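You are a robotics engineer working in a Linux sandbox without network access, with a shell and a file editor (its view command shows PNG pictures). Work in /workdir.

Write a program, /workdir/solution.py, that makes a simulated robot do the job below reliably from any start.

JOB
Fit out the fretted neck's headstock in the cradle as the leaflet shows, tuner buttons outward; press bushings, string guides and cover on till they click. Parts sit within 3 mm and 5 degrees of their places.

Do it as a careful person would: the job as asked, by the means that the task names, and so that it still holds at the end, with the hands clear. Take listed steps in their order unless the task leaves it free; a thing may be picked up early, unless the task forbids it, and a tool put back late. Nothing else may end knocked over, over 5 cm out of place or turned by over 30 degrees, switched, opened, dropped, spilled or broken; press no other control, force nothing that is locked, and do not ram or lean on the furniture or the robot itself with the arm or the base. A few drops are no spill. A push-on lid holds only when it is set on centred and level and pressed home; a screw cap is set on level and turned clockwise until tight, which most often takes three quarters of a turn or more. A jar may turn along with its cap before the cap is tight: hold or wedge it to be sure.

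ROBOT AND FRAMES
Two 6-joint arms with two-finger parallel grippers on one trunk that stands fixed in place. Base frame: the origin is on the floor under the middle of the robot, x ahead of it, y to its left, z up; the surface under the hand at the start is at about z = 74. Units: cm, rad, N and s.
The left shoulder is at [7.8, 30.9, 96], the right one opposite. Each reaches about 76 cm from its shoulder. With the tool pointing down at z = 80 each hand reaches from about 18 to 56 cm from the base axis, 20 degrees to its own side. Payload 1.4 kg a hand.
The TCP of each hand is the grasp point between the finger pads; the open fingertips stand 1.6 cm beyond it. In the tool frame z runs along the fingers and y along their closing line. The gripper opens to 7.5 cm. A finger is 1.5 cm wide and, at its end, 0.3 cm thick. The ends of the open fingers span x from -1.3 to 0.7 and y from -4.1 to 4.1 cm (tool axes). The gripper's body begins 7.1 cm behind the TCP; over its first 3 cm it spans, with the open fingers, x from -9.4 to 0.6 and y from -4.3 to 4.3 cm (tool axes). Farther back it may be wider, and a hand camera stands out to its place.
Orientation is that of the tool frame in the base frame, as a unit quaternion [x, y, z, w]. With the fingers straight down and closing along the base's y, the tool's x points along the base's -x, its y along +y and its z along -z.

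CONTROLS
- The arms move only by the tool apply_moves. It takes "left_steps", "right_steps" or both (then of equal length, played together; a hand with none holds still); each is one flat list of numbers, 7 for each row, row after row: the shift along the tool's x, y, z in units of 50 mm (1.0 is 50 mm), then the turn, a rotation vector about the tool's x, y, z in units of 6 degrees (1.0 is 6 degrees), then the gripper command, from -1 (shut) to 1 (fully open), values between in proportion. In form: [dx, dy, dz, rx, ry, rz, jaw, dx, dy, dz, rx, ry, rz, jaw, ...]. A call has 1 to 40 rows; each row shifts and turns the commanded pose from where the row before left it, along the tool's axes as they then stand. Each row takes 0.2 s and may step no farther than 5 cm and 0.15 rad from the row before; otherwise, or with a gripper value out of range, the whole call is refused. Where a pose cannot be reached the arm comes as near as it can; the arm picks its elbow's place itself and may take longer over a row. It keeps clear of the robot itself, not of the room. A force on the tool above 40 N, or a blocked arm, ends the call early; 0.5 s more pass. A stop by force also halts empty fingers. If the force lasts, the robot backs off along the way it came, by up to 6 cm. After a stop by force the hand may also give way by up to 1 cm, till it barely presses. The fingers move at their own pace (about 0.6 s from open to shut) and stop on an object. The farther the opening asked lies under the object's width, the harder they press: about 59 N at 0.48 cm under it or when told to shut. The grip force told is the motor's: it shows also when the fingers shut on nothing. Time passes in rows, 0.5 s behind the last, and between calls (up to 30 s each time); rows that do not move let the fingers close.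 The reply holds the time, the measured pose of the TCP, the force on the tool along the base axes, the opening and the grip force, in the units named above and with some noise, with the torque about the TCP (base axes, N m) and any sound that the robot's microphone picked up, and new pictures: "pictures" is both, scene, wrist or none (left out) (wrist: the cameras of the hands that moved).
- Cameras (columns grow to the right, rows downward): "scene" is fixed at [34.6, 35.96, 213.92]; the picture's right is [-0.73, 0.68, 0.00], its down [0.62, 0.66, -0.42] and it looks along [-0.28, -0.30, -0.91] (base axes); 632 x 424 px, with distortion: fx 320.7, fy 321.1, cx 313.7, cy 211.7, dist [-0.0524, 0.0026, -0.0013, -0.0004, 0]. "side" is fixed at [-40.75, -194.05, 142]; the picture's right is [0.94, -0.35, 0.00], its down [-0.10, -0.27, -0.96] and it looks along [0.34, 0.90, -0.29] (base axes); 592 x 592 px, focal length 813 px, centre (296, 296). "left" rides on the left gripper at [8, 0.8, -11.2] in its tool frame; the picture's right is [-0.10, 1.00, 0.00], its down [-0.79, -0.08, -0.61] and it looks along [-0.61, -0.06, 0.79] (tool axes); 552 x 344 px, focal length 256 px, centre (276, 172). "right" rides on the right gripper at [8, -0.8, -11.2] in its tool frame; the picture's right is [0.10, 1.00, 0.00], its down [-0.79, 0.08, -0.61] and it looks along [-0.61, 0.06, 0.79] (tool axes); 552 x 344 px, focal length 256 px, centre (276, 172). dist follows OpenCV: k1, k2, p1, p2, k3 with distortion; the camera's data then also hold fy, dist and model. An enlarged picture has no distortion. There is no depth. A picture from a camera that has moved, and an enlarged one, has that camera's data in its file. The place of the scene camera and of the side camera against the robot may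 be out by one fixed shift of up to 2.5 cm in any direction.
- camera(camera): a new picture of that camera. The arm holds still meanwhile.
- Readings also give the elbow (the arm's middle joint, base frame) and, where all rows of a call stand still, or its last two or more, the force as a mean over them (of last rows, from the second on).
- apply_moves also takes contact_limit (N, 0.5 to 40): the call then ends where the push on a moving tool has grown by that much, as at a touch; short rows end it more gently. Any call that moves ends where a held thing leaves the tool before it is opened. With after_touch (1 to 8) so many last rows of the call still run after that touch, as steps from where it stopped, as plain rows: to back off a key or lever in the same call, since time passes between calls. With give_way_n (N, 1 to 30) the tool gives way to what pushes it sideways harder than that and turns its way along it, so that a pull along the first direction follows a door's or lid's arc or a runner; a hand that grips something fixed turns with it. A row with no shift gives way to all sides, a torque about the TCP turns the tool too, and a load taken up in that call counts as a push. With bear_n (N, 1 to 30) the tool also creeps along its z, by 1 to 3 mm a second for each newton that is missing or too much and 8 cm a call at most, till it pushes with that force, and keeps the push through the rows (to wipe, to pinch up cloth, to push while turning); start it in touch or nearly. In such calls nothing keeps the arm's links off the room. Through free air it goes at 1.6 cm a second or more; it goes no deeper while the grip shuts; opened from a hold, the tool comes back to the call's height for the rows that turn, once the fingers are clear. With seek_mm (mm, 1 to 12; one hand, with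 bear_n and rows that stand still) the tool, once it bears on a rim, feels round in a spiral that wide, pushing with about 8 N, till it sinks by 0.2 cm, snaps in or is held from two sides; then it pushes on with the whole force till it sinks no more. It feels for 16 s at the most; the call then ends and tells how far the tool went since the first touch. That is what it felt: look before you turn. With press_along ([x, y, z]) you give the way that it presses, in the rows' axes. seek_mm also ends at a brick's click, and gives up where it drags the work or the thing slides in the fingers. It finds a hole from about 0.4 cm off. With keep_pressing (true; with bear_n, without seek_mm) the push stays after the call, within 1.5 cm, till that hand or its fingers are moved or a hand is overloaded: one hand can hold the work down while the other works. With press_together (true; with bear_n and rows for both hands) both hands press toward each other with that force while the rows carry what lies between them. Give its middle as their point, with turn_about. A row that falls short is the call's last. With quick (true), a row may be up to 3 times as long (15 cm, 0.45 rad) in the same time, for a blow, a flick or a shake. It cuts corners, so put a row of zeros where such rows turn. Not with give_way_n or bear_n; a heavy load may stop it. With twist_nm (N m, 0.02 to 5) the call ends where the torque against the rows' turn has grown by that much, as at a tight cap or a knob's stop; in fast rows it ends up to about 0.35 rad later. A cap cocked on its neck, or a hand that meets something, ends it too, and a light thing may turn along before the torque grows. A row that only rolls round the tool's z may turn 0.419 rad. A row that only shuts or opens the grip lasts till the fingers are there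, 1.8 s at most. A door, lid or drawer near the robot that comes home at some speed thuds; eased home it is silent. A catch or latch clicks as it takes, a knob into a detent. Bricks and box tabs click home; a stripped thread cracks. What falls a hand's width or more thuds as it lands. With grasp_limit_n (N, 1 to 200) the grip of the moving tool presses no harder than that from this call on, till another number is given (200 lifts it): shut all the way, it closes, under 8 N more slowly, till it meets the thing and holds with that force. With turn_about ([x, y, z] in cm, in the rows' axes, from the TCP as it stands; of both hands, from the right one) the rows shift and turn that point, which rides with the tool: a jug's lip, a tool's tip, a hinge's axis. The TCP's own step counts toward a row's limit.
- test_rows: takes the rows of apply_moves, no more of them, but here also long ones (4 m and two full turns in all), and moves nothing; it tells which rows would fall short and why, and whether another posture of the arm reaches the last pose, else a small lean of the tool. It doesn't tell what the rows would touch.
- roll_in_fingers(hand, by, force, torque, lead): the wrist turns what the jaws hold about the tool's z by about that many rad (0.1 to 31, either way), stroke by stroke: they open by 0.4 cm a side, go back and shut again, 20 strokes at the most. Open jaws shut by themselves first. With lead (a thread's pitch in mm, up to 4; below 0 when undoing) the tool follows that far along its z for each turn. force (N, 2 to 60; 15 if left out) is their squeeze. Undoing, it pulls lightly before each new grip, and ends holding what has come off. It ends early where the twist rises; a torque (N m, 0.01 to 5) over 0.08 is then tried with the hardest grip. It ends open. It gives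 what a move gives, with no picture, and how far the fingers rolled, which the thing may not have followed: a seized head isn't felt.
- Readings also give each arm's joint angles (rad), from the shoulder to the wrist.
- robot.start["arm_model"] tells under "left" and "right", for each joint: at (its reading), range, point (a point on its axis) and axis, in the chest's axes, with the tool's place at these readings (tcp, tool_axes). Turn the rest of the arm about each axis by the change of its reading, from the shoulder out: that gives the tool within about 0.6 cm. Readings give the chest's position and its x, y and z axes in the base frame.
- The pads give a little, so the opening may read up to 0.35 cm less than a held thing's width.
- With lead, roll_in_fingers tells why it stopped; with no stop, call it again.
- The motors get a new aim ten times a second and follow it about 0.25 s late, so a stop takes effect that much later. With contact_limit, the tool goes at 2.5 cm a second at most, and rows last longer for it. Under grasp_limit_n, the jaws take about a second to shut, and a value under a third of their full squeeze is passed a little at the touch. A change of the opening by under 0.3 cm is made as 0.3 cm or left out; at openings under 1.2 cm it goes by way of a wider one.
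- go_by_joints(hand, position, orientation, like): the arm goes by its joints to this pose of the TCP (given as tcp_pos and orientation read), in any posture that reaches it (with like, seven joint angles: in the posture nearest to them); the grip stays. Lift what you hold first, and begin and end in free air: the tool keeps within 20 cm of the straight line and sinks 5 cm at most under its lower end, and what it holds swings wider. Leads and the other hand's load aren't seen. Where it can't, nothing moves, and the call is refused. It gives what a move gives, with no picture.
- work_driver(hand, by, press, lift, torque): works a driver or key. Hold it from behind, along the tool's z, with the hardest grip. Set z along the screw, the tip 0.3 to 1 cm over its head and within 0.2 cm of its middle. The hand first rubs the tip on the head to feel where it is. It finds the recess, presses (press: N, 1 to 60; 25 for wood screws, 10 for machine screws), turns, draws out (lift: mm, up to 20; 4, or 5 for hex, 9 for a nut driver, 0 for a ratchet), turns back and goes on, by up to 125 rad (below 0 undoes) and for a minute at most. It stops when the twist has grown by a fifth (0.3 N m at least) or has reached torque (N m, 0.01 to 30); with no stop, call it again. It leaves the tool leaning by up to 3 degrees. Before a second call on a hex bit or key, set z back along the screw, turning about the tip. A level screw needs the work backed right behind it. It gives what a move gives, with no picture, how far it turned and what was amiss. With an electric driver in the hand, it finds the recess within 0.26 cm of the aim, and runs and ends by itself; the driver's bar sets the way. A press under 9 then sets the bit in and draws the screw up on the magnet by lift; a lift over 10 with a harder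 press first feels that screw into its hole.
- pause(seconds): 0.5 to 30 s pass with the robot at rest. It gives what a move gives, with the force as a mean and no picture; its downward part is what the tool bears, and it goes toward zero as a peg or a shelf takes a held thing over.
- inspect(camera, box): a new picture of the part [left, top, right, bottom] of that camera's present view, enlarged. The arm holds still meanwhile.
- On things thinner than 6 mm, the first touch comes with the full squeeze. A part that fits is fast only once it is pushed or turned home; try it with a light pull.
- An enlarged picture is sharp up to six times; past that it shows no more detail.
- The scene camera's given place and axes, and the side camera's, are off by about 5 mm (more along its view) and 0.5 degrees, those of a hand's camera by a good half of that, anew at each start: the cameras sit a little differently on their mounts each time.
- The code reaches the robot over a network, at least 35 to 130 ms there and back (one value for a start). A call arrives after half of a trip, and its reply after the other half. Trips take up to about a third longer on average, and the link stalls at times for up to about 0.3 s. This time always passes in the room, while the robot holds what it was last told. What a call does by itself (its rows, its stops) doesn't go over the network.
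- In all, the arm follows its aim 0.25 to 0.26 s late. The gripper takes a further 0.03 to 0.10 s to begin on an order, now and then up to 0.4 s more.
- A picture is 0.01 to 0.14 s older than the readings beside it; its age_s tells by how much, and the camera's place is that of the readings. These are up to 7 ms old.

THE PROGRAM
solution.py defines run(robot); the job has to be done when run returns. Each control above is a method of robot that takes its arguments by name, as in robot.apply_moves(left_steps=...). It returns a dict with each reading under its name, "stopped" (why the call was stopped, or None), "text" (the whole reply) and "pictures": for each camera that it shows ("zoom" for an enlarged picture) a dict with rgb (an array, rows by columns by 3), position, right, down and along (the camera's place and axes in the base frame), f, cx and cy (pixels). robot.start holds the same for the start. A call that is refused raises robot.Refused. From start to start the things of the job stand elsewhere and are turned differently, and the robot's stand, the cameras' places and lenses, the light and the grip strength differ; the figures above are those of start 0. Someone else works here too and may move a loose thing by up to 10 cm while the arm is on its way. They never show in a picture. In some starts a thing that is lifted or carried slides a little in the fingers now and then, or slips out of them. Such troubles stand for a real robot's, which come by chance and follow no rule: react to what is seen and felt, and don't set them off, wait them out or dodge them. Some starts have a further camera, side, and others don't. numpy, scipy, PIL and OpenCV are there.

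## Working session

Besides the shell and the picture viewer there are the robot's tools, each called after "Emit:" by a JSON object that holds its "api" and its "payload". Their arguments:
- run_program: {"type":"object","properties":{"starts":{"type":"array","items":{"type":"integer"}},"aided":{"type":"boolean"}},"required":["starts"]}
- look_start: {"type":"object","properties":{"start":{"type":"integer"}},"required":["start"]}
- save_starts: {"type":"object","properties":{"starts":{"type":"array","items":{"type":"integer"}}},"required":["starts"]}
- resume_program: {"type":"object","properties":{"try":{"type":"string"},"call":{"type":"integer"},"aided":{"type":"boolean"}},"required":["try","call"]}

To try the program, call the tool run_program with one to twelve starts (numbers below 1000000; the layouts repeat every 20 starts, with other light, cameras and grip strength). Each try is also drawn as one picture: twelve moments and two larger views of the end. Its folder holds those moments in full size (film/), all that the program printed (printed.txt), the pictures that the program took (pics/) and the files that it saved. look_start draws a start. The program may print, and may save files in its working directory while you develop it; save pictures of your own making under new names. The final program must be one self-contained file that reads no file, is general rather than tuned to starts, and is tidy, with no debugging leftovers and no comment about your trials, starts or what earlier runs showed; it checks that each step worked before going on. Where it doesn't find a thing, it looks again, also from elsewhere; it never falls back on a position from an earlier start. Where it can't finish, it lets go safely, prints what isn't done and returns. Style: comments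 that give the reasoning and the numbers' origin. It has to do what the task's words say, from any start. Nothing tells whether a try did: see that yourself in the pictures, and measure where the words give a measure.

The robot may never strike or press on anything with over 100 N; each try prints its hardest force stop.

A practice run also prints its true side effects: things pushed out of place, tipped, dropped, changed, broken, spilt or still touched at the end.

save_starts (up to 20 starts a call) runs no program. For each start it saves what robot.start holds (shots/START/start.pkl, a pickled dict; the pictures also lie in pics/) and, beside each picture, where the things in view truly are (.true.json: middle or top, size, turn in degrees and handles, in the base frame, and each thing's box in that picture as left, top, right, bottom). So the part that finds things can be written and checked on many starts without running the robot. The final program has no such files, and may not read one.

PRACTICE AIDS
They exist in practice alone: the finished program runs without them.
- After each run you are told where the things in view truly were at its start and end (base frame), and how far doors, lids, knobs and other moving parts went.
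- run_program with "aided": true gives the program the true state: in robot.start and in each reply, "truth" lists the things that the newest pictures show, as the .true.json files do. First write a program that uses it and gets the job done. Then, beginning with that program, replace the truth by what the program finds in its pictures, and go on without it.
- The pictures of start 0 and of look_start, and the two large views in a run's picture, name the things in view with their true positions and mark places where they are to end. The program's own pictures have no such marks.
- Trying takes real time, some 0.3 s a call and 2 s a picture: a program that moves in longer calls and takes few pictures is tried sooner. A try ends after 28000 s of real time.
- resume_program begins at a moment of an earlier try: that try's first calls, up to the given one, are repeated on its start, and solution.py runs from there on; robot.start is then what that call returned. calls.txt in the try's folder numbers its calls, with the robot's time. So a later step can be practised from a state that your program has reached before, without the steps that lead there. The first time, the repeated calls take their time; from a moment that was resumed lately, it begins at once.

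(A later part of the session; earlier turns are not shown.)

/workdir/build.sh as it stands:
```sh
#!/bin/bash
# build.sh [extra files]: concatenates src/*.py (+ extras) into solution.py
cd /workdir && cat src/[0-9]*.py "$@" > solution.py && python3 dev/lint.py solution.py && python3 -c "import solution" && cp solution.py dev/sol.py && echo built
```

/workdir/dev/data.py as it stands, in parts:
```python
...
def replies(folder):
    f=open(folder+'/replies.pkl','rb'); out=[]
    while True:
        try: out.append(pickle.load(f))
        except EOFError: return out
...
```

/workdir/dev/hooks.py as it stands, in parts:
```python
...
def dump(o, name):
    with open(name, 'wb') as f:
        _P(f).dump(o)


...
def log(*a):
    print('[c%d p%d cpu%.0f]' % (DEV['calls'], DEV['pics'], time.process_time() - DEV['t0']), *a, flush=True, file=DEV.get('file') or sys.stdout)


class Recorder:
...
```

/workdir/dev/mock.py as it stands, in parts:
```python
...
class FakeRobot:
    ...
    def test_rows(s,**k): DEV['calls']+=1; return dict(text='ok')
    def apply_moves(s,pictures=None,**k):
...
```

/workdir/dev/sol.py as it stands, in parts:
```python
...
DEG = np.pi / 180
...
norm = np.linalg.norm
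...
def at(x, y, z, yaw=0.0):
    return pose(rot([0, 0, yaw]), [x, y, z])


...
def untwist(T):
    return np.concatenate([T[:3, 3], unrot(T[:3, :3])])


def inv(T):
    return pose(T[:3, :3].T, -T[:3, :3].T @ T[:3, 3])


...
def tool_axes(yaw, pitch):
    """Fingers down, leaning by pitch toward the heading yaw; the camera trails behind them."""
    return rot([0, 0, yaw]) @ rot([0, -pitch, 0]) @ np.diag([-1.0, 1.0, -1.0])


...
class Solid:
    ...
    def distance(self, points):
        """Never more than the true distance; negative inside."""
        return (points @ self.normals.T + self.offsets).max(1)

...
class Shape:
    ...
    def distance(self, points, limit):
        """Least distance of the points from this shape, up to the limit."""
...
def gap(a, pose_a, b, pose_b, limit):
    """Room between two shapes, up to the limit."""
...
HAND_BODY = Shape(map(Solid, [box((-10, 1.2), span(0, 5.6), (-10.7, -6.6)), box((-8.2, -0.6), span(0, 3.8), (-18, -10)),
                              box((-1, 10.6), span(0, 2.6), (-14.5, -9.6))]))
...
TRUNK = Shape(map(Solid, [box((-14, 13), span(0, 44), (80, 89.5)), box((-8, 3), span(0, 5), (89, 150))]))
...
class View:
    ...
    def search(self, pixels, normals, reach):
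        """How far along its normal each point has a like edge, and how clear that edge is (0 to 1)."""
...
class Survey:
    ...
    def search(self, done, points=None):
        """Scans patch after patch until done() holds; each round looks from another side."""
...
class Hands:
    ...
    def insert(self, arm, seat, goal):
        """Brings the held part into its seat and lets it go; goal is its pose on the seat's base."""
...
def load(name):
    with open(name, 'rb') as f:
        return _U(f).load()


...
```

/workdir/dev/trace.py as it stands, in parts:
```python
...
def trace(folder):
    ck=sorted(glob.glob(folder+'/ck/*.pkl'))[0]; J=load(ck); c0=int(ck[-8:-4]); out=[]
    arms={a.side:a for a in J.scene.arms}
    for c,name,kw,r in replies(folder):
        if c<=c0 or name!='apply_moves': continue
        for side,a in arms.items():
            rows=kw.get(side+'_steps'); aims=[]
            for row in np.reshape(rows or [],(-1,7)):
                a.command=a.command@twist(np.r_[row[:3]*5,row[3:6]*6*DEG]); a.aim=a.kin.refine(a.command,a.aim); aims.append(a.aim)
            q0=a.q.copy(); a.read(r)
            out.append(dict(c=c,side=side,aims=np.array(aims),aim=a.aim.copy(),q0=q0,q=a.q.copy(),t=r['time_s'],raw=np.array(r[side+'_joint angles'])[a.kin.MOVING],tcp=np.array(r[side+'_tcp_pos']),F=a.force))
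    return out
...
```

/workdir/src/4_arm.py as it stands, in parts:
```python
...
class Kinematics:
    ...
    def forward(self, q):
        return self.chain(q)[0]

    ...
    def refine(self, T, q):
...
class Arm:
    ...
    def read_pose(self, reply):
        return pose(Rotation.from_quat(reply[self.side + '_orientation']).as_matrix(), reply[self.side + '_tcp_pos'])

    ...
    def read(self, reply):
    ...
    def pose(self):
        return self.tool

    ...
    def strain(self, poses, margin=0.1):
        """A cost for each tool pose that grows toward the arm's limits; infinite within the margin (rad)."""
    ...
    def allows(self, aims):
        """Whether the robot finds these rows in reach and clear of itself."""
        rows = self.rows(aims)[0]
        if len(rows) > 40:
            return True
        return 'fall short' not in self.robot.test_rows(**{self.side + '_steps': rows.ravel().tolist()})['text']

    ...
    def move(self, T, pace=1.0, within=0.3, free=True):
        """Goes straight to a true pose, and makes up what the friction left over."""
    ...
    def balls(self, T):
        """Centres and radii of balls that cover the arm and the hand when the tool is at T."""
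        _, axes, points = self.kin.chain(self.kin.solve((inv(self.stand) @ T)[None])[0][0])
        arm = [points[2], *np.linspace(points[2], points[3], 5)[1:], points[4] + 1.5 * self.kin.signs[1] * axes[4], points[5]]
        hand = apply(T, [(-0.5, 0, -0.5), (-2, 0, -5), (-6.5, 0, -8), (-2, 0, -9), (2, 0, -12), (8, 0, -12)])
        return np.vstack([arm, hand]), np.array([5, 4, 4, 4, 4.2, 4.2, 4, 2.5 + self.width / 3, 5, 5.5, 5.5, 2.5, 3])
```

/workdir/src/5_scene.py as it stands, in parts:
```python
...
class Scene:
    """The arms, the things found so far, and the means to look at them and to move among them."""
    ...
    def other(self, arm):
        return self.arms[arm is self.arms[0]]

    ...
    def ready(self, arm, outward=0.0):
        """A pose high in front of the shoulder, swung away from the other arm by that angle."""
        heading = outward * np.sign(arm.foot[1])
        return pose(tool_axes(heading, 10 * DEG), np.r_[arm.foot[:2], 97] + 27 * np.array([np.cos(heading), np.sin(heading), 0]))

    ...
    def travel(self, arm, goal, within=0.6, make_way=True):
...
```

```bash
cd /workdir; sed -n '/c418 p140/,/c482/p' runs/017_start3/log.txt | cut -c1-200 | sed 's/TRUTH machine head/T/' | grep -v creep; python3 dev/trace.py runs/017_start3 right 418 536 | grep -v " 0 first"; python3 - <<'E'
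import sys; sys.path.insert(0,'dev')
from data import *
for c,n,k,r in replies('runs/017_start3'):
    if 415<c and (n=='test_rows' or n=='apply_moves'):
        extra=[l for l in r['text'].split('\n') if not l.startswith(('left_','right_','time','chest','left j','right j'))]
        if extra and extra!=['every row is in reach']: print(c,n,list(k)[0],extra)
E
```

```text
[c418 p140 cpu35]   held [0.3  0.01 0.91] tilt 0.4
[c418 p140 cpu35] INSERT machine head [ 3.8 -2.4  2. ]
[c422 p140 cpu35]   watch from [ 30.1 -14.5  93.1] worker eye [46.5  9.6 87.3] [55.64  0.84 81.71] lean30
[c424 p142 cpu35]   observe 2 xy [0.26  0.009] h 1.911 tilt 0.4 turn 0.1 sd [0.015 0.02  0.017 0.435 0.429 0.456] T [56.6, 0.6, 79.8] yaw -90.0 tilt 1
[c425 p142 cpu35]     move left [55.39  0.9  80.5 ] lean30 miss [0.11 0.04 0.06] in 1
[c427 p144 cpu35]   observe 2 xy [ 0.05  -0.012] h 0.776 tilt 0.2 turn 0.1 sd [0.014 0.018 0.015 0.364 0.357 0.369] T [56.4, 0.6, 78.7] yaw -90.0 tilt 1
[c431 p146 cpu36]   observe 2 xy [ 0.116 -0.041] h 0.806 tilt 0.3 turn 0.0 sd [0.013 0.017 0.014 0.337 0.328 0.328] T [56.5, 0.6, 78.7] yaw -90.0 tilt 1
[c436 p148 cpu36]   observe 2 xy [ 0.136 -0.073] h 0.825 tilt 0.5 turn 0.1 sd [0.013 0.017 0.014 0.325 0.314 0.305] T [56.5, 0.6, 78.7] yaw -90.0 tilt 1
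[c438 p148 cpu36]     push 2.0 0 [ 0.  14.4  0.  -0.  -0.  -0. ] got [ 1.2 13.  -1.3  1.5  3.  -0.6] tcp [-0.172  0.106 -0.695] in 2
[c440 p150 cpu36]   observe 2 xy [-0.064  0.051] h 0.127 tilt 0.5 turn 0.4 sd [0.016 0.02  0.018 0.453 0.423 0.443] T [56.3, 0.7, 78.0] yaw -90.0 tilt 0
[c442 p150 cpu36]     push 4.0 0.0 [  2.6   2.8   4.6 -10.4   4.5  -7.9] got [ 3.3  1.8  1.4 -7.4  2.6 -7.4] tcp [ 0.027 -0.158 -0.087] in 2
[c444 p152 cpu36]   observe 2 xy [0.052 0.015] h 0.030 tilt 0.2 turn 0.2 sd [0.017 0.021 0.018 0.459 0.433 0.462] T [56.5, 0.6, 77.9] yaw -90.0 tilt 0
[c444 p152 cpu36]   let go
[c445 p152 cpu36]   grip left 1.35 -> 1.37
[c446 p152 cpu36]     move left [55.5   0.87 82.95] lean30 miss [ 0.02  0.04 -0.79] in 1
[c448 p154 cpu36]   observe 2 xy [0.082 0.022] h 0.009 tilt 0.4 turn 0.1 sd [0.017 0.021 0.017 0.473 0.462 0.494] T [56.5, 0.6, 77.9] yaw -90.0 tilt 0
[c448 p154 cpu36] CHECK machine head done
[c448 p154 cpu36] CHECKPOINT 448 time None
[c448 p154 cpu36] PLAN machine head [29.1  4.7 74.8] right cost 1.8 hold 0 yaw 330 pitch 30 open 1.6 seat [-3.8 -2.4  2. ]
[c449 p154 cpu36]   grip right 1.60 -> 1.65
[c454 p155 cpu37]   confirm [29.09  4.65 74.8 ] in tool [ 3.74 -0.79  7.04] T [28.7, 3.7, 75.9] yaw 173.0 tilt 0
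[c458 p155 cpu37]     move right [29.03  5.17 79.87] lean30 miss [0.16 0.05 2.17] in 4
[c459 p156 cpu37]   confirm [29.09  4.64 74.81] in tool [ 3.34 -0.69  6.27] T [28.7, 3.7, 75.9] yaw 173.0 tilt 0
[c460 p156 cpu37]     move right [29.03  5.16 77.91] lean30 miss [0.17 0.11 4.09] in 1
[c461 p157 cpu37]   confirm [29.1   4.65 74.82] in tool [ 3.34 -0.69  6.25] T [28.7, 3.7, 75.9] yaw 173.0 tilt 0
[c474 p158 cpu37] SETBACK the machine head is not where it was [29.097  4.65  74.815]
[c474 p158 cpu37] RECOVER [29.097  4.65  74.815]
[c480 p160 cpu39] take_in [46.5 -5.  76.5] refused string guide w6.1 s0.53 tilt90 lev1 shown0.42
[c481 p161 cpu40] take_in [52.5  1.3 77.2] refused nothing
[c482 p162 cpu40] take_in [46.8 20.9 75.8] refused nothing
449 521.0 3 first [-4.2 -8.4  8.  -5.3 -3.3 -5.7] lag [-4.1 -8.6  8.2 -5.1 -3.4 -5.7] dq [-0.1  0.2 -0.2 -0.2  0.  -0. ]
453 533.5 24 first [  9.8  19.9 -18.9  15.6  18.   16.8] lag [  1.5  -7.   13.6 -10.8   2.5   1.4] dq [ 491.2  576.7 -648.   883.5  514.9 1618. ]
455 535.3 8 first [ -0.3  26.2  23.8 -31.3   0.2  12.5] lag [  1.2  28.9  47.3 -72.6  -1.    1.4] dq [ -0.2   6.9   9.7 -23.2   0.1   0. ]
456 536.4 7 first [ -0.4  33.8  40.2 -44.3   0.4  12.8] lag [  2.3  26.6  51.8 -84.9  -0.6 -15.6] dq [-1.1  7.3  0.5  7.3 -0.4 16.9]
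457 537.2 7 first [  9.7  42.7  46.3 -55.4   0.4 -19.4] lag [  2.6  30.6  57.4 -93.8  -0.9 -17.6] dq [-0.3  1.  -0.6  4.   0.2  2. ]
458 538.1 7 first [  9.8  52.5  51.4 -61.3   0.4 -19.7] lag [  2.6  35.6  62.4 -98.8  -0.9 -17.6] dq [0. 0. 0. 0. 0. 0.]
460 539.1 8 first [ 10.   65.5  53.2 -67.6   0.5 -26.7] lag [   2.4   76.4   89.5 -160.5   -0.6  -21.5] dq [-0.   0.2  0.  -0.1 -0.   0. ]
462 540.3 2 first [ -0.4 107.   22.2 -81.  -30.6  36.1] lag [  -0.    -7.2  119.7 -166.7    7.5  -35. ] dq [ -0.4  23.2 -97.5 139.4  -6.8  28.1]
463 541.5 2 first [ -0.7 111.2  26.6 -87.2   0.6 -54.9] lag [   2.     0.3  131.3 -171.8    0.6  -13.2] dq [  -2.8   11.1 -104.7  143.8   -0.     6.8]
464 542.7 3 first [ -0.7 120.1  26.6 -92.6   0.6 -58.7] lag [  -0.8  -36.7  157.8 -177.    -1.3  -14.6] dq [   0.1   48.1 -131.2  149.1    1.9    8.2]
465 544.2 4 first [  -0.8   41.7   92.2 -137.5   -0.3  -38.5] lag [  -1.6  -57.8  149.2 -137.9    0.4    3.6] dq [   0.9   69.2 -122.6  109.9    0.2  -10. ]
466 545.2 4 first [  -1.2  -73.1   87.9 -120.7    0.5  -31.3] lag [  0.6  11.   80.3 -36.1   0.5  16.6] dq [ -1.3   0.4 -53.6   8.1   0.1 -23. ]
467 546.6 4 first [ -0.  -43.2  53.4 -72.5   0.6   5.1] lag [  0.8  62.6  91.1 -18.    0.9  19.6] dq [ -1.5 -51.2 -64.5 -10.   -0.3 -26. ]
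468 547.9 3 first [  -0.7  101.2   26.6 -114.4    0.6   -6.4] lag [  1.1  -8.2  77.5 -23.9   2.5  14.6] dq [ -1.8  19.6 -50.8  -4.   -1.9 -21. ]
469 549.4 4 first [  0.2 -48.3  52.1 -71.9   1.6   4.1] lag [ -0.   63.2  90.1 -12.    2.6  21.8] dq [ -0.7 -51.8 -63.5 -15.9  -2.  -28.2]
470 550.7 3 first [  -0.7  102.4   26.6 -125.2    0.6   -6.4] lag [  0.  -25.2 114.5 -34.2   2.9  19.5] dq [ -0.7  36.5 -87.8   6.2  -2.3 -25.9]
471 552.1 4 first [ -0.4 -42.6  70.6 -82.4   1.8   6.5] lag [  0.1  17.3 146.1 -37.9   3.2  14.6] dq [  -0.8   -5.9 -119.5   10.    -2.6  -21. ]
472 553.5 3 first [ -0.3  47.2  86.4 -87.    1.9   4.1] lag [  0.8 -51.6 190.  -35.1   9.5  19.6] dq [  -1.6   62.9 -163.4    7.2   -8.9  -26. ]
473 554.9 5 first [  0.3 -55.  135.6 -70.6   6.6  11. ] lag [  1.6  20.9 167.8  41.7   9.5  10.5] dq [  -2.4   -9.6 -141.1  -69.7   -8.9  -16.9]
476 558.2 7 first [  1.   29.6 132.4  42.   11.4   8.4] lag [   3.5  165.4 -121.5  199.2   20.2    7.9] dq [  -4.  -155.6  156.6 -232.   -16.1  -13.8]
478 565.3 31 first [  -3.8  105.6 -115.8  127.6    1.3  -10.7] lag [  7.1  16.9 130.9 113.1  52.5  21.9] dq [ -113.8   -84.5   656.6  -132.3  -500.7 -1234.2]
506 602.1 31 first [  2.4   8.9 106.4  57.3  41.4  19. ] lag [ -76.4 -157.9 -181.6  262.4  266.1  -67.9] dq [-1583.6  -439.7   950.4  -239.1  -227.9  -173. ]
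507 605.3 13 first [ -57.7 -118.8 -122.1  181.8  187.5  -54.4] lag [ -61.  -116.1 -207.2  261.4  270.1  -68.9] dq [-19.8 -44.7  21.4   5.3   2.5  -4.8]
508 608.5 12 first [ -42.8  -81.1 -109.1  143.1  155.1  -53.1] lag [ -57.  -113.2 -212.7  261.1  266.1  -64.9] dq [-9.  -7.8  0.5  5.3  9.  -9. ]
509 611.5 12 first [ -43.1  -82.  -114.4  145.4  157.9  -53.6] lag [ -56.  -109.  -211.3  257.2  256.5  -62.8] dq [-6.  -9.2 -6.4  8.8 14.6 -7.2]
510 614.4 11 first [ -45.2  -82.9 -117.4  147.3  159.2  -55.1] lag [ -54.5 -119.4 -217.1  263.8  252.8  -60.9] dq [-6.5  5.5  0.8 -1.7  8.8 -6.9]
526 644.3 3 first [ -59.5 -123.2 -208.7  264.9  254.9  -62.9] lag [ -59.5 -123.2 -208.3  264.4  254.9  -62.9] dq [ 0.   0.  -0.4  0.5  0.  -0. ]
531 661.4 38 first [ -41.7 -102.1 -126.3  167.1  189.3  -58.7] lag [ -4.   -6.5 202.6  54.7  67.3  -0.8] dq [1577.4  574.2 -751.6 -389.5   33.3 -402.1]
532 664.8 14 first [ -4.1 -23.  148.1  48.6  64.6  -1.2] lag [ -5.5 -13.  212.4  42.   46.8 -10.4] dq [ 6.4  8.1 -4.8 17.5 25.5 14.1]
533 667.8 11 first [ -3.3 -12.2 131.4  41.5  55.4  -3.4] lag [ -5.7  24.9 179.2  63.9  38.6 -16.5] dq [  3.6 -38.4  38.2 -16.9  11.1   8.9]
534 670.6 11 first [ -2.3  29.5 116.3  55.3  38.5 -17.5] lag [ -4.2 -14.4 212.8  44.6  47.3 -16.4] dq [  1.   39.3 -28.7  24.3  -8.7  -0.1]
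535 673.5 11 first [ -1.6 -13.3 136.4  47.6  55.6 -17.5] lag [ -5.3  40.8 173.6  62.1  40.3 -16.5] dq [  1.1 -55.9  44.2 -12.5   7.    0.1]
455 apply_moves right_steps ["right hand out of reach, approached as far as the arm can: row 2 (row 2: the arm would meet the robot's body; short by 0.4 cm and 0.0 rad)"]
456 apply_moves right_steps ["right hand out of reach, approached as far as the arm can: row 2 (row 2: the arm would meet the robot's body; short by 0.9 cm and 0.0 rad)"]
457 apply_moves right_steps ["right hand out of reach, approached as far as the arm can: row 1 (row 1: the arm would meet the robot's body; short by 0.9 cm and 0.035 rad)"]
458 apply_moves right_steps ["right hand out of reach, approached as far as the arm can: row 1 (row 1: the arm would meet the robot's body; short by 1.2 cm and 0.052 rad)"]
460 apply_moves right_steps ["right hand out of reach, approached as far as the arm can: row 1 (row 1: the arm would meet the robot's body; short by 1.3 cm and 0.052 rad)"]
465 apply_moves right_steps ['right hand out of reach, approached as far as the arm can: row 4 (row 4: joint 4 at its end (1 is at the shoulder); short by 2.1 cm and 0.035 rad)']
466 apply_moves right_steps ['right hand out of reach, approached as far as the arm can: row 2 (row 2: joint 4 at its end (1 is at the shoulder); short by 2.5 cm and 0.035 rad)']
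472 apply_moves right_steps ['right hand out of reach, approached as far as the arm can: row 3 (row 3: joint 4 at its end (1 is at the shoulder); short by 1.0 cm and 0.017 rad)']
473 apply_moves right_steps ["right hand out of reach, approached as far as the arm can: row 4 (row 4: the arm can't take that pose from this posture; short by 2.5 cm and 0.105 rad)"]
504 test_rows left_steps ['left hand would fall short: row 7, 8, 9, 10, 11, 12, 13, 14, 15, 16, 17, 18, 19, 20, 21 (row 7: the arm would meet the other arm; short by 0.5 cm and 0.087 rad; no clear posture reaches the last pose from here)']
527 test_rows right_steps ['right hand would fall short: row 24, 25, 26, 27, 28, 29, 30, 31, 32, 33, 34, 35, 36, 37 (row 24: the arm would meet the other arm; short by 1.8 cm and 0.07 rad; no clear posture reaches the last pose from here)']
```

```bash
cd /workdir; cat > v/dbg.py <<'E'
import sys; sys.path.insert(0,'/workdir/dev')
from trace import *
np.set_printoptions(precision=2, suppress=True, linewidth=200)
tr=trace('runs/017_start3'); J=load('runs/017_start3/ck/0448.pkl'); a=J.scene.arms[1]
for o in tr:
    if o['side']=='right' and o['c'] in (453,455,458,460):
        T=a.kin.forward(o['q']); c,r=a.balls(a.stand@T)
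        print(o['c'],o['q'],T[:3,3],'body',gap(HAND_BODY,T,TRUNK,np.eye(4),20)); print(np.c_[c,r,np.array([s.distance(c)-r for s in TRUNK.solids]).T])
E
python3 v/dbg.py | tail -14; cat body.py | head -60; python3 -c "
import pickle;st=pickle.load(open('shots/0/start.pkl','rb'));print(st['arm_model']['right'])"
```

```text
460 [1.11 0.72 1.5  0.97 2.13 1.65] [29.16  5.11 82.13] body 0.42053003873695083
[[ 14.61 -12.63 115.86   5.    21.36   6.61]
 [ 17.19  -7.44 113.38   4.    19.88  10.19]
 [ 19.76  -2.24 110.89   4.    17.39  12.76]
 [ 22.33   2.95 108.41   4.    14.91  15.33]
 [ 24.91   8.14 105.92   4.2   12.22  17.71]
 [ 27.17  12.69  98.28   4.2    9.97  19.97]
 [ 26.37   6.85  95.55   4.     9.37  19.37]
 [ 29.37   4.99  82.79   2.96  13.42  23.42]
 [ 28.39   5.6   87.39   5.    10.39  20.39]
 [ 30.31   4.54  92.34   5.5   11.81  21.81]
 [ 26.55   6.69  90.77   5.5    8.05  18.05]
 [ 22.23   9.19  91.15   2.5    6.73  16.73]
 [ 17.84  11.71  87.93   3.     1.84  11.84]]
import pickle,cv2
def run(robot):
    A={h:Arm(robot,h) for h in('left','right')}
    log={}
    def shot(h,name,P,zs):
        a=A[h];r=robot.camera(camera=h);p=r['pictures'][h]
        v=np.array(P)-p['position'];u=np.array([v@p['right'],v@p['down']])/(v@p['along'])*p['f']+[p['cx'],p['cy']]
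        u+=(-14,6) if h=='left' else (5,-3)
        log[name]=(h,a.q.copy(),a.T.copy(),p,r['truth'],A['left'].T.copy())
        for z in zs:
            w,hh=276/z,172/z
            x=np.clip(u[0],w,552-w);y=np.clip(u[1],hh,344-hh)
            r=robot.inspect(camera=h,box=[x-w,y-hh,x+w,y+hh]);p=r['pictures']['zoom'];cv2.imwrite(name+'_z%d.png'%z,p['rgb'][:,:,::-1])
            log[name+'_z%d'%z]=(h,a.q.copy(),a.T.copy(),p,r['truth'],A['left'].T.copy())
    def look(h,P,yaw,pitch,dist,name,zs=(3,),v=-0.42):
        T=tool([0,0,0],yaw,pitch);Rm=T[:3,:3]
        d=np.array([-0.61,0,0.79])+v*np.array([-0.79,0,-0.61]); d/=np.linalg.norm(d)
        T[:3,3]=np.array(P)-Rm@(np.array([8,0.8 if h=='left' else -0.8,-11.2])+dist*d)
        a=A[h]
        if a.T[2,3]<88:
            U=a.T.copy();U[2,3]=89;a.go(U)
        U=T.copy();U[2,3]=max(U[2,3],89)
        if not a.go(U) or not a.go(T): print(name,'no',T[:3,3]);return
        shot(h,name,P,zs)
    look('right',[24,-15.7,74.6],45,-10,20,'guide_a',(6,))
    look('right',[24,-15.7,74.6],-45,-5,20,'guide_b',(6,))
    look('right',[33.3,-20.5,76],2,48,18,'slot_a',(2,5))
    look('right',[33.3,-20.5,76],2,-12,20,'slot_b',(5,))
    look('right',[33.3,-20.5,76],60,25,20,'slot_c',(4,))
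    look('right',[34,-36,76],2,-12,24,'shaft_top',(2,))
    look('right',[34,-36,76],40,50,20,'shaft_side',(2,))
    look('right',[34.8,-60,76],-40,50,22,'heel_side',(2,))
    look('right',[34.8,-60,76],-40,-10,22,'heel_top',(2,))
    look('right',[47.8,-56,77],-35,50,26,'saddle_a',(3,))
    look('right',[47.8,-56,77],-20,25,28,'saddle_b',(3,))
    look('right',[47.8,-56,77],-75,45,28,'saddle_c',(3,))
    look('right',[47.8,-3,76],20,52,22,'plate_a',(3,))
    look('right',[47.8,-3,76],20,0,22,'plate_b',(2,))
    look('right',[33,-10,75],10,50,18,'head_side',(2,))
    A['right'].go(tool([28,-38,98]))
    look('left',[49,16,76],-10,45,24,'block_a',(2,))
    look('left',[49,16,76],-10,0,26,'block_b',(2,))
    look('left',[35,22,74],-10,0,40,'bench_a',())
    look('left',[50,20,74],-10,20,40,'bench_b',())
    pickle.dump((robot.start['arm_model'],log),open('log.pkl','wb'))
{'at': [0.4941, 0.1878, 0.0, 1.58842, 1.36572, 1.5584, 0.48223], 'range': [[-2.58309, 3.01942], [-1.53589, 2.05949], [0.0, 0.0], [0.03491, 3.05433], [-1.53589, 1.53589], [0.03491, 3.10669], [-2.05949, 2.05949]], 'point': [[6.0, -30.0, -4.09], [7.76, -29.05, 0.0], [7.76, -29.05, 0.0], [12.1, -26.71, 25.94], [34.29, -14.76, 26.81], [37.77, -12.89, 19.41], [34.27, -14.72, 15.88]], 'axis': [[0.0, 0.0, 1.0], [-0.4743, 0.8804, 0.0], [0.0, 0.0, 0.0], [-0.4743, 0.8804, 0.0], [-0.4743, 0.8804, 0.0], [-0.8804, -0.4743, 0.0003], [-0.0061, 0.0108, -0.9999]], 'slides': [False, False, False, False, False, False, False], 'tcp': [29.79, -14.63, 2.81], 'tool_axes': [[-0.9999, -0.0118, 0.006], [-0.0118, 0.9999, 0.0109], [-0.0061, 0.0108, -0.9999]]}
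```

View /workdir/runs/017_start3/film.png

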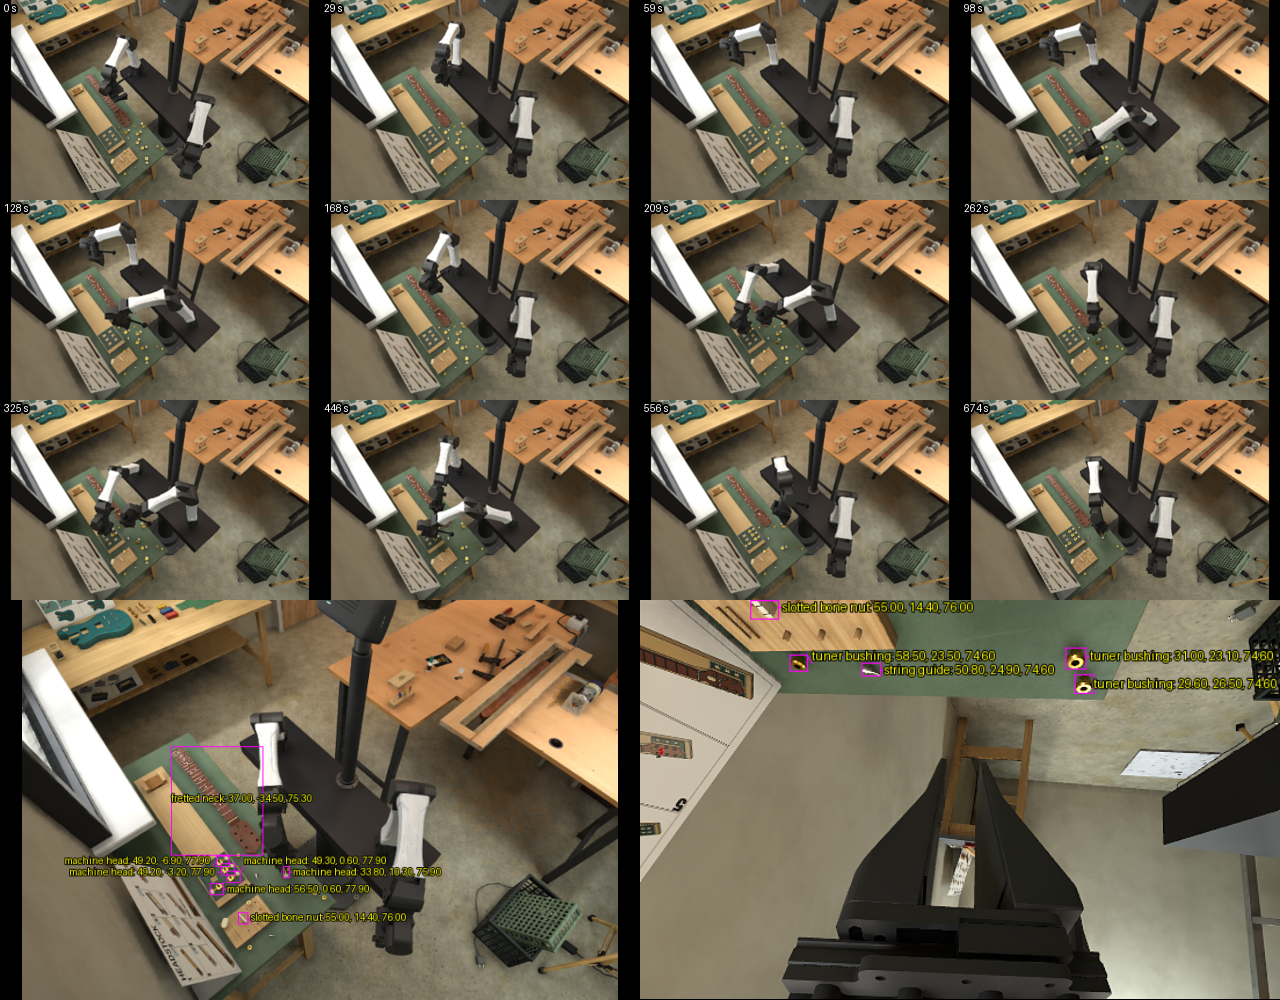

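```bash
cd /workdir; cat > dev/t_probe.py <<'E'


def run(robot):
    robot = Recorder(robot)
    S = Scene(robot)
    rng = np.random.default_rng(1)
    L, R = S.arms
    out = []

    def rows_for(arm, poses):
        c, rows = arm.command, []
        for T in poses:
            x = untwist(inv(c) @ T)
            rows += [*(x[:3] / 5), *(x[3:] / (6 * DEG)), 1]
            c = T
        return rows

    def probe(arm, T0, step, n=30):
        mid = pose(T0[:3, :3], [30, np.sign(arm.foot[1]) * 22, 97])
        poses = [mid, pose(T0[:3, :3], np.r_[T0[:2, 3], max(T0[2, 3], 92)])] + [pose(T0[:3, :3], T0[:3, 3] + i * np.array(step)) for i in range(n)]
        try:
            text = robot.test_rows(**{arm.side + '_steps': rows_for(arm, poses)})['text']
        except robot.Refused as e:
            return log('refused', e)
        m = re.search(r'\(row (\d+): ([^;]*);', text)
        if m and int(m[1]) > 3:
            T = poses[int(m[1]) - 1]
            c, r = arm.balls(T)
            o, orad = S.other(arm).balls(S.other(arm).tool)
            D = norm(c[:, None] - o, axis=2) - r[:, None] - orad
            out.append((arm.side, T, m[2], S.other(arm).tool))
            log(arm.side, m[1], m[2], T[:3, 3], 'trunk %.2f' % gap(HAND_BODY, T, TRUNK, np.eye(4), 20), 'balls', np.min([s.distance(c) - r for s in TRUNK.solids], 0).min().round(2),
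                'arms %.2f' % D.min(), np.unravel_index(D.argmin(), D.shape))
    S.travel(L, S.ready(L, 60 * DEG), within=2)
    n = 0
    while n < 50:
        T = pose(tool_axes(rng.uniform(-90, 90) * DEG, rng.uniform(-20, 50) * DEG), [36, rng.uniform(-15, 20), rng.uniform(75, 86)])
        if np.isfinite(R.strain(np.array([T, at(-12, 0, 0) @ T]))).all() and gap(HAND_BODY, T, TRUNK, np.eye(4), 20) > 3.5 and gap(HAND_BODY, at(-18, 0, 0) @ T, TRUNK, np.eye(4), 20) < 1:
            while gap(HAND_BODY, T, TRUNK, np.eye(4), 20) > 5:
                T = at(-1, 0, 0) @ T
            probe(R, T, (-0.25, 0, 0))
            n += 1
    for yaw, pitch, p in ((-30, 20, (42, 3, 88)), (-70, 35, (38, 5, 88)), (0, 30, (42, 3, 88))):
        S.travel(R, S.ready(R, 40 * DEG), within=2)
        S.travel(L, pose(tool_axes(yaw * DEG, pitch * DEG), p), within=2)
        n = 0
        while n < 25:
            T = pose(tool_axes(rng.uniform(-10, 120) * DEG, rng.uniform(-20, 55) * DEG), [rng.uniform(25, 48), -28, rng.uniform(80, 95)])
            dist = lambda T: (lambda c, r, o, orad: (norm(c[:, None] - o, axis=2) - r[:, None] - orad).min())(*R.balls(T), *L.balls(L.tool))
            k = 0
            while dist(T) > 6 and k < 40:
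                T, k = at(0, 1, 0) @ T, k + 1
            if k < 40 and np.isfinite(R.strain(np.array([T, at(0, 8, 0) @ T]))).all() and dist(at(0, 12, 0) @ T) < 0:
                probe(R, T, (0, 0.35, 0), 36)
                n += 1
    pickle.dump(out, open('probe.pkl', 'wb'))
    # resync test
    S.travel(L, S.ready(L, 40 * DEG), within=2)
    S.travel(R, pose(tool_axes(0.3, 0.3), (36, -15, 88)), within=1)
    log('centre', R.centre * 1000, 'lag', (R.aim - R.q) * 1000)
    for k in range(3):
        r = robot.apply_moves(right_steps=[0.1, 0.1, 0.1, 0.3, 0.2, 0.1, 1], pictures='none')
        T = R.read_pose(r)
        r = robot.go_by_joints(hand='right', position=r['right_tcp_pos'], orientation=r['right_orientation'], like=r['right_joint angles'])
        log('go', r['time_s'], untwist(inv(T) @ R.read_pose(r)), [l for l in r['text'].split('\n') if not l.startswith(('left', 'right_', 'chest'))])
        R.read(r)
        R.command, R.aim = T, R.kin.refine(T, R.q)
        for dz in (4, -4, 4, -4):
            R.move(at(dz, dz, dz) @ R.tool, within=9)
            log('centre', R.centre * 1000, 'band', (R.ahead - R.behind) * 500)
E
./build.sh dev/hooks.py dev/t_probe.py
```

```text
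built
```

Emit:
{"api": "run_program", "payload": {"starts": [0]}}

```text
start 0: the program ran to its end; ended at 83 s after 161 calls; force stops 0; side effects: none; picture: runs/018_start0/film.png
truly, at the start (base frame, cm): fretted neck middle [33.9, -36.1, 75.3], turned -88.0 degrees; machine head middle [33.2, 12.6, 75.9], turned 84.0 degrees; machine head middle [23.9, -0.7, 75.9], turned -11.0 degrees; machine head middle [28.1, 2.1, 75.9], turned 6.0 degrees; machine head middle [28.9, 7.5, 75.9], turned 118.0 degrees; machine head middle [38.9, 12.7, 75.9], turned 175.0 degrees; machine head middle [37.0, 7.5, 75.9], turned -92.0 degrees; slotted bone nut middle [27.6, 16.6, 74.6], turned -170.0 degrees; tuner bushing middle [53.2, 13.9, 76.0], turned 82.0 degrees; tuner bushing middle [33.0, 18.6, 74.6], turned -13.0 degrees; tuner bushing middle [30.5, 26.6, 74.6], turned 153.0 degrees; tuner bushing middle [47.9, 18.3, 76.0], turned -47.0 degrees; tuner bushing middle [35.8, -0.4, 74.6], turned -67.0 degrees; tuner bushing middle [38.4, 23.0, 74.6], turned 98.0 degrees; string guide middle [24.0, -15.7, 74.6], turned 45.0 degrees; string guide middle [50.2, 10.1, 74.5], turned -145.0 degrees
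truly, at the end (base frame, cm): fretted neck middle [33.9, -36.1, 75.3], turned -88.0 degrees; machine head middle [33.2, 12.6, 75.9], turned 84.0 degrees; machine head middle [23.9, -0.7, 75.9], turned -11.0 degrees; machine head middle [28.1, 2.1, 75.9], turned 6.0 degrees; machine head middle [28.9, 7.5, 75.9], turned 118.0 degrees; machine head middle [38.9, 12.7, 75.9], turned 175.0 degrees; machine head middle [37.0, 7.5, 75.9], turned -92.0 degrees; slotted bone nut middle [27.6, 16.6, 74.6], turned -170.0 degrees; tuner bushing middle [53.2, 13.9, 76.0], turned 82.0 degrees; tuner bushing middle [33.0, 18.6, 74.6], turned -13.0 degrees; tuner bushing middle [30.5, 26.6, 74.6], turned 153.0 degrees; tuner bushing middle [47.9, 18.3, 76.0], turned -47.0 degrees; tuner bushing middle [35.8, -0.4, 74.6], turned -67.0 degrees; tuner bushing middle [38.4, 23.0, 74.6], turned 98.0 degrees; truss rod cover middle [55.3, 25.2, 74.6], turned 61.0 degrees; neck cradle middle [47.8, -28.0, 76.2], turned -90.0 degrees
```

```bash
cd /workdir; cut -d']' -f2- runs/018_start0/log.txt | sed 's/the arm would meet//; s/np.int64//g' | cut -c1-150
```

```text
 right 14  the robot's body [30.25  -4.388 79.988] trunk 1.28 balls 2.68 arms 32.96 ((4), (0))
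 right 8  the robot's body [22.75   3.943 78.046] trunk 3.41 balls 3.9 arms 32.43 ((5), (0))
 right 27  the robot's body [30.     5.753 77.861] trunk 0.16 balls 1.52 arms 31.30 ((5), (0))
 right 26  the robot's body [21.25   2.881 83.283] trunk 0.16 balls 0.18 arms 26.43 ((5), (0))
 right 25  the robot's body [23.5   15.679 80.191] trunk 0.49 balls 1.41 arms 23.97 ((5), (0))
 right 19  the robot's body [21.    -7.467 82.033] trunk 2.17 balls 1.57 arms 32.80 ((4), (0))
 right 25  the robot's body [25.5   -9.732 80.304] trunk 0.11 balls 1.31 arms 45.26 ((5), (0))
 right 13  the robot's body [22.5    5.633 75.269] trunk 2.38 balls 3.29 arms 28.36 ((4), (0))
 right 28  the robot's body [21.75   4.028 77.159] trunk 0.18 balls 0.81 arms 27.52 ((4), (0))
 right 6  the robot's body [22.25  -6.01  75.805] trunk 3.64 balls 3.78 arms 33.07 ((4), (0))
 right 23  the robot's body [31.    10.427 79.015] trunk 0.59 balls 1.75 arms 27.63 ((5), (0))
 right 13  the robot's body [21.5   12.69  83.352] trunk 2.30 balls 2.7 arms 23.30 ((5), (0))
 right 22  the robot's body [31.25   9.137 80.504] trunk 0.58 balls 1.8 arms 27.37 ((5), (0))
 right 20  the robot's body [31.75   6.884 82.63 ] trunk 1.05 balls 2.31 arms 23.21 ((4), (0))
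 right 22  the robot's body [22.25  13.211 81.933] trunk 0.36 balls 0.78 arms 21.75 ((5), (0))
 right 17  the robot's body [ 30.5   -14.073  79.915] trunk 1.14 balls 2.45 arms 42.23 ((4), (0))
 right 21  the robot's body [ 26.5   -10.533  77.448] trunk -0.10 balls 0.78 arms 41.89 ((3), (0))
 right 22  the robot's body [23.25   6.064 78.164] trunk 0.89 balls 1.73 arms 30.12 ((5), (0))
 right 25  the robot's body [30.5    3.523 81.727] trunk 0.39 balls 1.25 arms 29.69 ((5), (0))
 right 29  the robot's body [29.5   17.856 75.249] trunk 0.25 balls 1.67 arms 24.28 ((5), (12))
 right 16  the robot's body [ 21.75  -11.724  81.595] trunk 2.14 balls 2.47 arms 39.12 ((12), (0))
 right 29  the robot's body [26.5    6.228 75.375] trunk 0.22 balls 1.49 arms 31.99 ((5), (0))
 right 17  the robot's body [30.5   -9.528 79.242] trunk 1.16 balls 2.12 arms 40.22 ((4), (0))
 right 21  the robot's body [31.5   -3.917 75.236] trunk 1.06 balls 1.62 arms 37.33 ((3), (0))
 right 25  the robot's body [30.5   -0.344 75.902] trunk 0.90 balls 2.32 arms 31.27 ((4), (0))
 right 8  the robot's body [ 22.75  -10.915  76.245] trunk 3.04 balls 3.85 arms 43.76 ((5), (0))
 right 20  the robot's body [28.75  -9.269 75.263] trunk 0.46 balls 1.78 arms 43.36 ((2), (0))
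 right 22  the robot's body [ 30.25  -12.711  76.828] trunk 1.14 balls 2.47 arms 41.77 ((3), (0))
 right 17  the robot's body [ 28.5   -12.715  75.574] trunk 0.86 balls 2.0 arms 44.75 ((2), (0))
 right 32  the robot's body [17.75   7.4   75.512] trunk -2.08 balls -2.27 arms 32.13 ((3), (0))
 right 16  the robot's body [29.75   2.446 75.407] trunk 1.40 balls 2.52 arms 32.42 ((4), (0))
 right 12  the robot's body [22.75  -9.378 79.861] trunk 2.93 balls 3.72 arms 41.22 ((5), (0))
 right 29  the robot's body [21.5    4.016 79.704] trunk -0.37 balls 0.14 arms 29.43 ((4), (0))
 right 22  the other arm [ 35.962 -11.35   89.592] trunk 14.32 balls 15.02 arms -0.93 ((9), (9))
 right 29  the other arm [31.284 -3.9   84.297] trunk 11.70 balls 10.99 arms -0.67 ((5), (10))
 right 24  the other arm [ 32.408 -11.65   88.126] trunk 13.76 balls 11.67 arms -0.17 ((5), (6))
 right 22  the other arm [47.405 -9.35  82.553] trunk 20.00 balls 17.06 arms 0.59 ((9), (9))
 right 19  the other arm [ 27.109 -15.4    83.15 ] trunk 8.57 balls 9.33 arms 0.23 ((5), (10))
 right 34  the other arm [44.965 -3.15  80.742] trunk 20.00 balls 16.45 arms -3.99 ((9), (8))
 right 28  the other arm [34.578 -7.25  90.624] trunk 15.38 balls 12.37 arms -1.85 ((9), (10))
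 right 32  the other arm [30.997 -2.85  85.871] trunk 4.69 balls 5.14 arms -2.49 ((9), (10))
 right 23  the other arm [ 31.352 -13.     86.306] trunk 11.46 balls 11.03 arms -0.71 ((5), (9))
 right 26  the other arm [38.194 -6.95  81.974] trunk 9.77 balls 10.43 arms -1.57 ((5), (9))
 right 26  the other arm [34.733 -4.95  93.762] trunk 15.56 balls 11.31 arms -0.72 ((9), (6))
 right 20  the other arm [28.831 -9.05  93.733] trunk 10.22 balls 8.97 arms 0.91 ((5), (4))
 right 18  the other arm [31.62  -8.75  94.443] trunk 12.78 balls 11.26 arms 1.18 ((5), (4))
 right 27  the other arm [47.177 -5.6   91.441] trunk 17.75 balls 12.82 arms -2.71 ((8), (9))
 right 38  the other arm [43.52  -2.75  84.068] trunk 20.00 balls 12.57 arms -6.18 ((9), (9))
 right 30  the other arm [45.429 -4.55  93.588] trunk 20.00 balls 14.28 arms -3.63 ((7), (9))
 right 26  the other arm [ 33.657 -11.95   86.846] trunk 11.39 balls 10.24 arms -1.01 ((5), (10))
 right 25  the other arm [31.093 -6.3   80.298] trunk 10.34 balls 10.24 arms -1.35 ((5), (10))
 right 22  the other arm [33.35 -6.35 93.24] trunk 9.16 balls 9.3 arms 0.37 ((9), (6))
 right 38  the other arm [42.89   1.25  93.944] trunk 14.52 balls 11.96 arms -4.90 ((8), (9))
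 right 38  the other arm [43.211 -7.75  90.13 ] trunk 20.00 balls 14.49 arms -5.53 ((9), (9))
 right 28  the other arm [30.87  -3.25  91.192] trunk 10.64 balls 10.19 arms -3.33 ((9), (9))
 right 24  the other arm [33.52  -9.65  84.902] trunk 12.49 balls 13.52 arms -1.29 ((5), (9))
 right 30  the other arm [32.508 -9.55  94.171] trunk 13.93 balls 9.51 arms -2.62 ((9), (9))
 right 23  the other arm [ 29.039 -10.     81.064] trunk 6.51 balls 7.27 arms -2.18 ((5), (9))
 right 26  the other arm [27.068 -3.95  92.51 ] trunk 13.22 balls 9.68 arms -2.27 ((9), (9))
 right 34  the other arm [37.075 -7.15  88.139] trunk 17.19 balls 14.68 arms -4.57 ((9), (9))
 right 34  the other arm [34.991 -7.15  93.063] trunk 14.18 balls 11.52 arms -4.82 ((9), (9))
 right 33  the other arm [46.396  0.5   83.492] trunk 20.00 balls 16.11 arms -0.94 ((10), (9))
 right 26  the other arm [ 33.081 -10.95   85.764] trunk 13.83 balls 10.58 arms -2.36 ((5), (9))
 right 26  the other arm [32.995 -6.95  81.241] trunk 10.45 balls 11.06 arms -1.82 ((5), (9))
 right 24  the other arm [ 27.356 -14.65   87.859] trunk 9.90 balls 9.19 arms -1.21 ((5), (10))
 right 27  the other arm [ 29.59  -12.6    84.283] trunk 10.94 balls 10.91 arms -1.52 ((5), (10))
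 right 38  the other arm [30.035  2.25  88.992] trunk 7.32 balls 9.06 arms -5.34 ((8), (12))
 right 27  the other arm [38.35  -9.6   92.212] trunk 16.06 balls 13.46 arms -2.16 ((9), (5))
 right 25  the other arm [27.252 -4.3   87.699] trunk 3.44 balls 4.28 arms -1.36 ((9), (12))
 right 24  the other arm [27.691 -8.65  87.867] trunk 7.40 balls 7.7 arms -1.14 ((9), (12))
 right 29  the other arm [41.37  -3.9   83.014] trunk 7.64 balls 11.98 arms -3.25 ((9), (8))
 right 37  the other arm [46.456 -0.1   82.433] trunk 20.00 balls 13.83 arms -4.25 ((9), (8))
 right 34  the other arm [30.606 -0.15  84.419] trunk 11.28 balls 10.54 arms -5.02 ((9), (12))
 right 26  the other arm [31.646 -9.95  90.8  ] trunk 9.78 balls 10.89 arms -0.58 ((5), (5))
 right 22  the other arm [33.237 -9.35  88.16 ] trunk 6.81 balls 6.29 arms -1.04 ((5), (5))
 right 34  the other arm [34.945 -5.15  93.304] trunk 13.58 balls 12.98 arms -2.55 ((9), (5))
 right 33  the other arm [35.256 -1.5   90.951] trunk 16.51 balls 13.0 arms -2.70 ((7), (10))
 right 28  the other arm [ 39.993 -10.25   94.19 ] trunk 17.63 balls 13.32 arms -2.10 ((9), (5))
 right 23  the other arm [ 30.246 -12.     91.575] trunk 10.88 balls 11.25 arms 0.23 ((5), (5))
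 right 32  the other arm [28.366  0.15  92.925] trunk 8.89 balls 9.15 arms -4.94 ((7), (12))
 right 19  the other arm [ 32.895 -13.4    94.903] trunk 14.91 balls 13.04 arms 0.38 ((5), (5))
 right 23  the other arm [ 32.249 -15.     90.794] trunk 9.24 balls 10.37 arms 0.91 ((5), (5))
 right 16  the other arm [ 26.032 -10.45   93.027] trunk 13.32 balls 8.66 arms 0.03 ((5), (5))
 right 18  the other arm [43.247 -9.75  84.778] trunk 19.16 balls 16.01 arms 0.57 ((9), (9))
 right 25  the other arm [ 31.843 -10.3    85.808] trunk 12.89 balls 11.36 arms -0.87 ((5), (5))
 centre [ 0.495 -3.256 -1.923  0.352  0.     0.184] lag [ 1.866 -4.277 -3.324  0.225  1.643 -1.451]
 go 51.3 [-0.032 -0.062  0.01   0.002  0.     0.002] ['time_s: 51.3']
 centre [ 0.806 -2.29  -3.273  0.704  0.117 -0.591] band [ 8.73  23.71  17.273 16.    16.117 13.041]
 centre [-0.041 -2.494 -1.959 -0.266  0.117 -0.4  ] band [ 9.577 23.914 18.587 16.97  16.117 12.85 ]
 centre [-0.274 -1.407 -3.051 -0.876  0.117 -1.183] band [ 9.344 25.001 19.679 16.36  16.117 12.068]
 centre [-1.483 -1.664 -2.645 -1.354  0.117 -2.043] band [10.554 25.258 20.085 16.838 16.117 12.928]
 go 62.4 [-0.004 -0.044  0.013  0.003  0.001  0.004] ['time_s: 62.4']
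 centre [-0.898 -1.653 -2.576 -1.417  0.117 -0.71 ] band [11.139 25.268 20.015 16.775 16.117 14.261]
 centre [-1.161 -3.24  -2.227 -0.274  0.117 -0.372] band [11.401 26.855 20.365 15.632 16.117 13.924]
 centre [-0.58  -2.756 -3.182 -0.162  0.117 -0.72 ] band [11.982 27.34  21.32  15.744 16.117 13.576]
 centre [-0.095 -0.343 -5.005 -0.006  0.117 -0.056] band [11.497 24.928 19.496 15.588 16.117 12.912]
 go 73.4 [-0.028 -0.028 -0.011  0.003 -0.002  0.004] ['time_s: 73.4']
 centre [-0.263 -0.254 -5.098 -0.06   0.117  0.37 ] band [11.329 25.017 19.589 15.534 16.117 13.337]
 centre [-0.305 -1.435 -3.537 -0.792  0.117  0.185] band [11.371 26.197 21.151 16.266 16.117 13.522]
 centre [-0.365 -1.483 -3.146 -1.255  0.117 -0.461] band [11.311 26.149 20.76  15.802 16.117 12.875]
 centre [ 0.032 -1.098 -3.867 -0.756  0.117  0.266] band [10.915 25.764 20.04  15.303 16.117 12.148]
```

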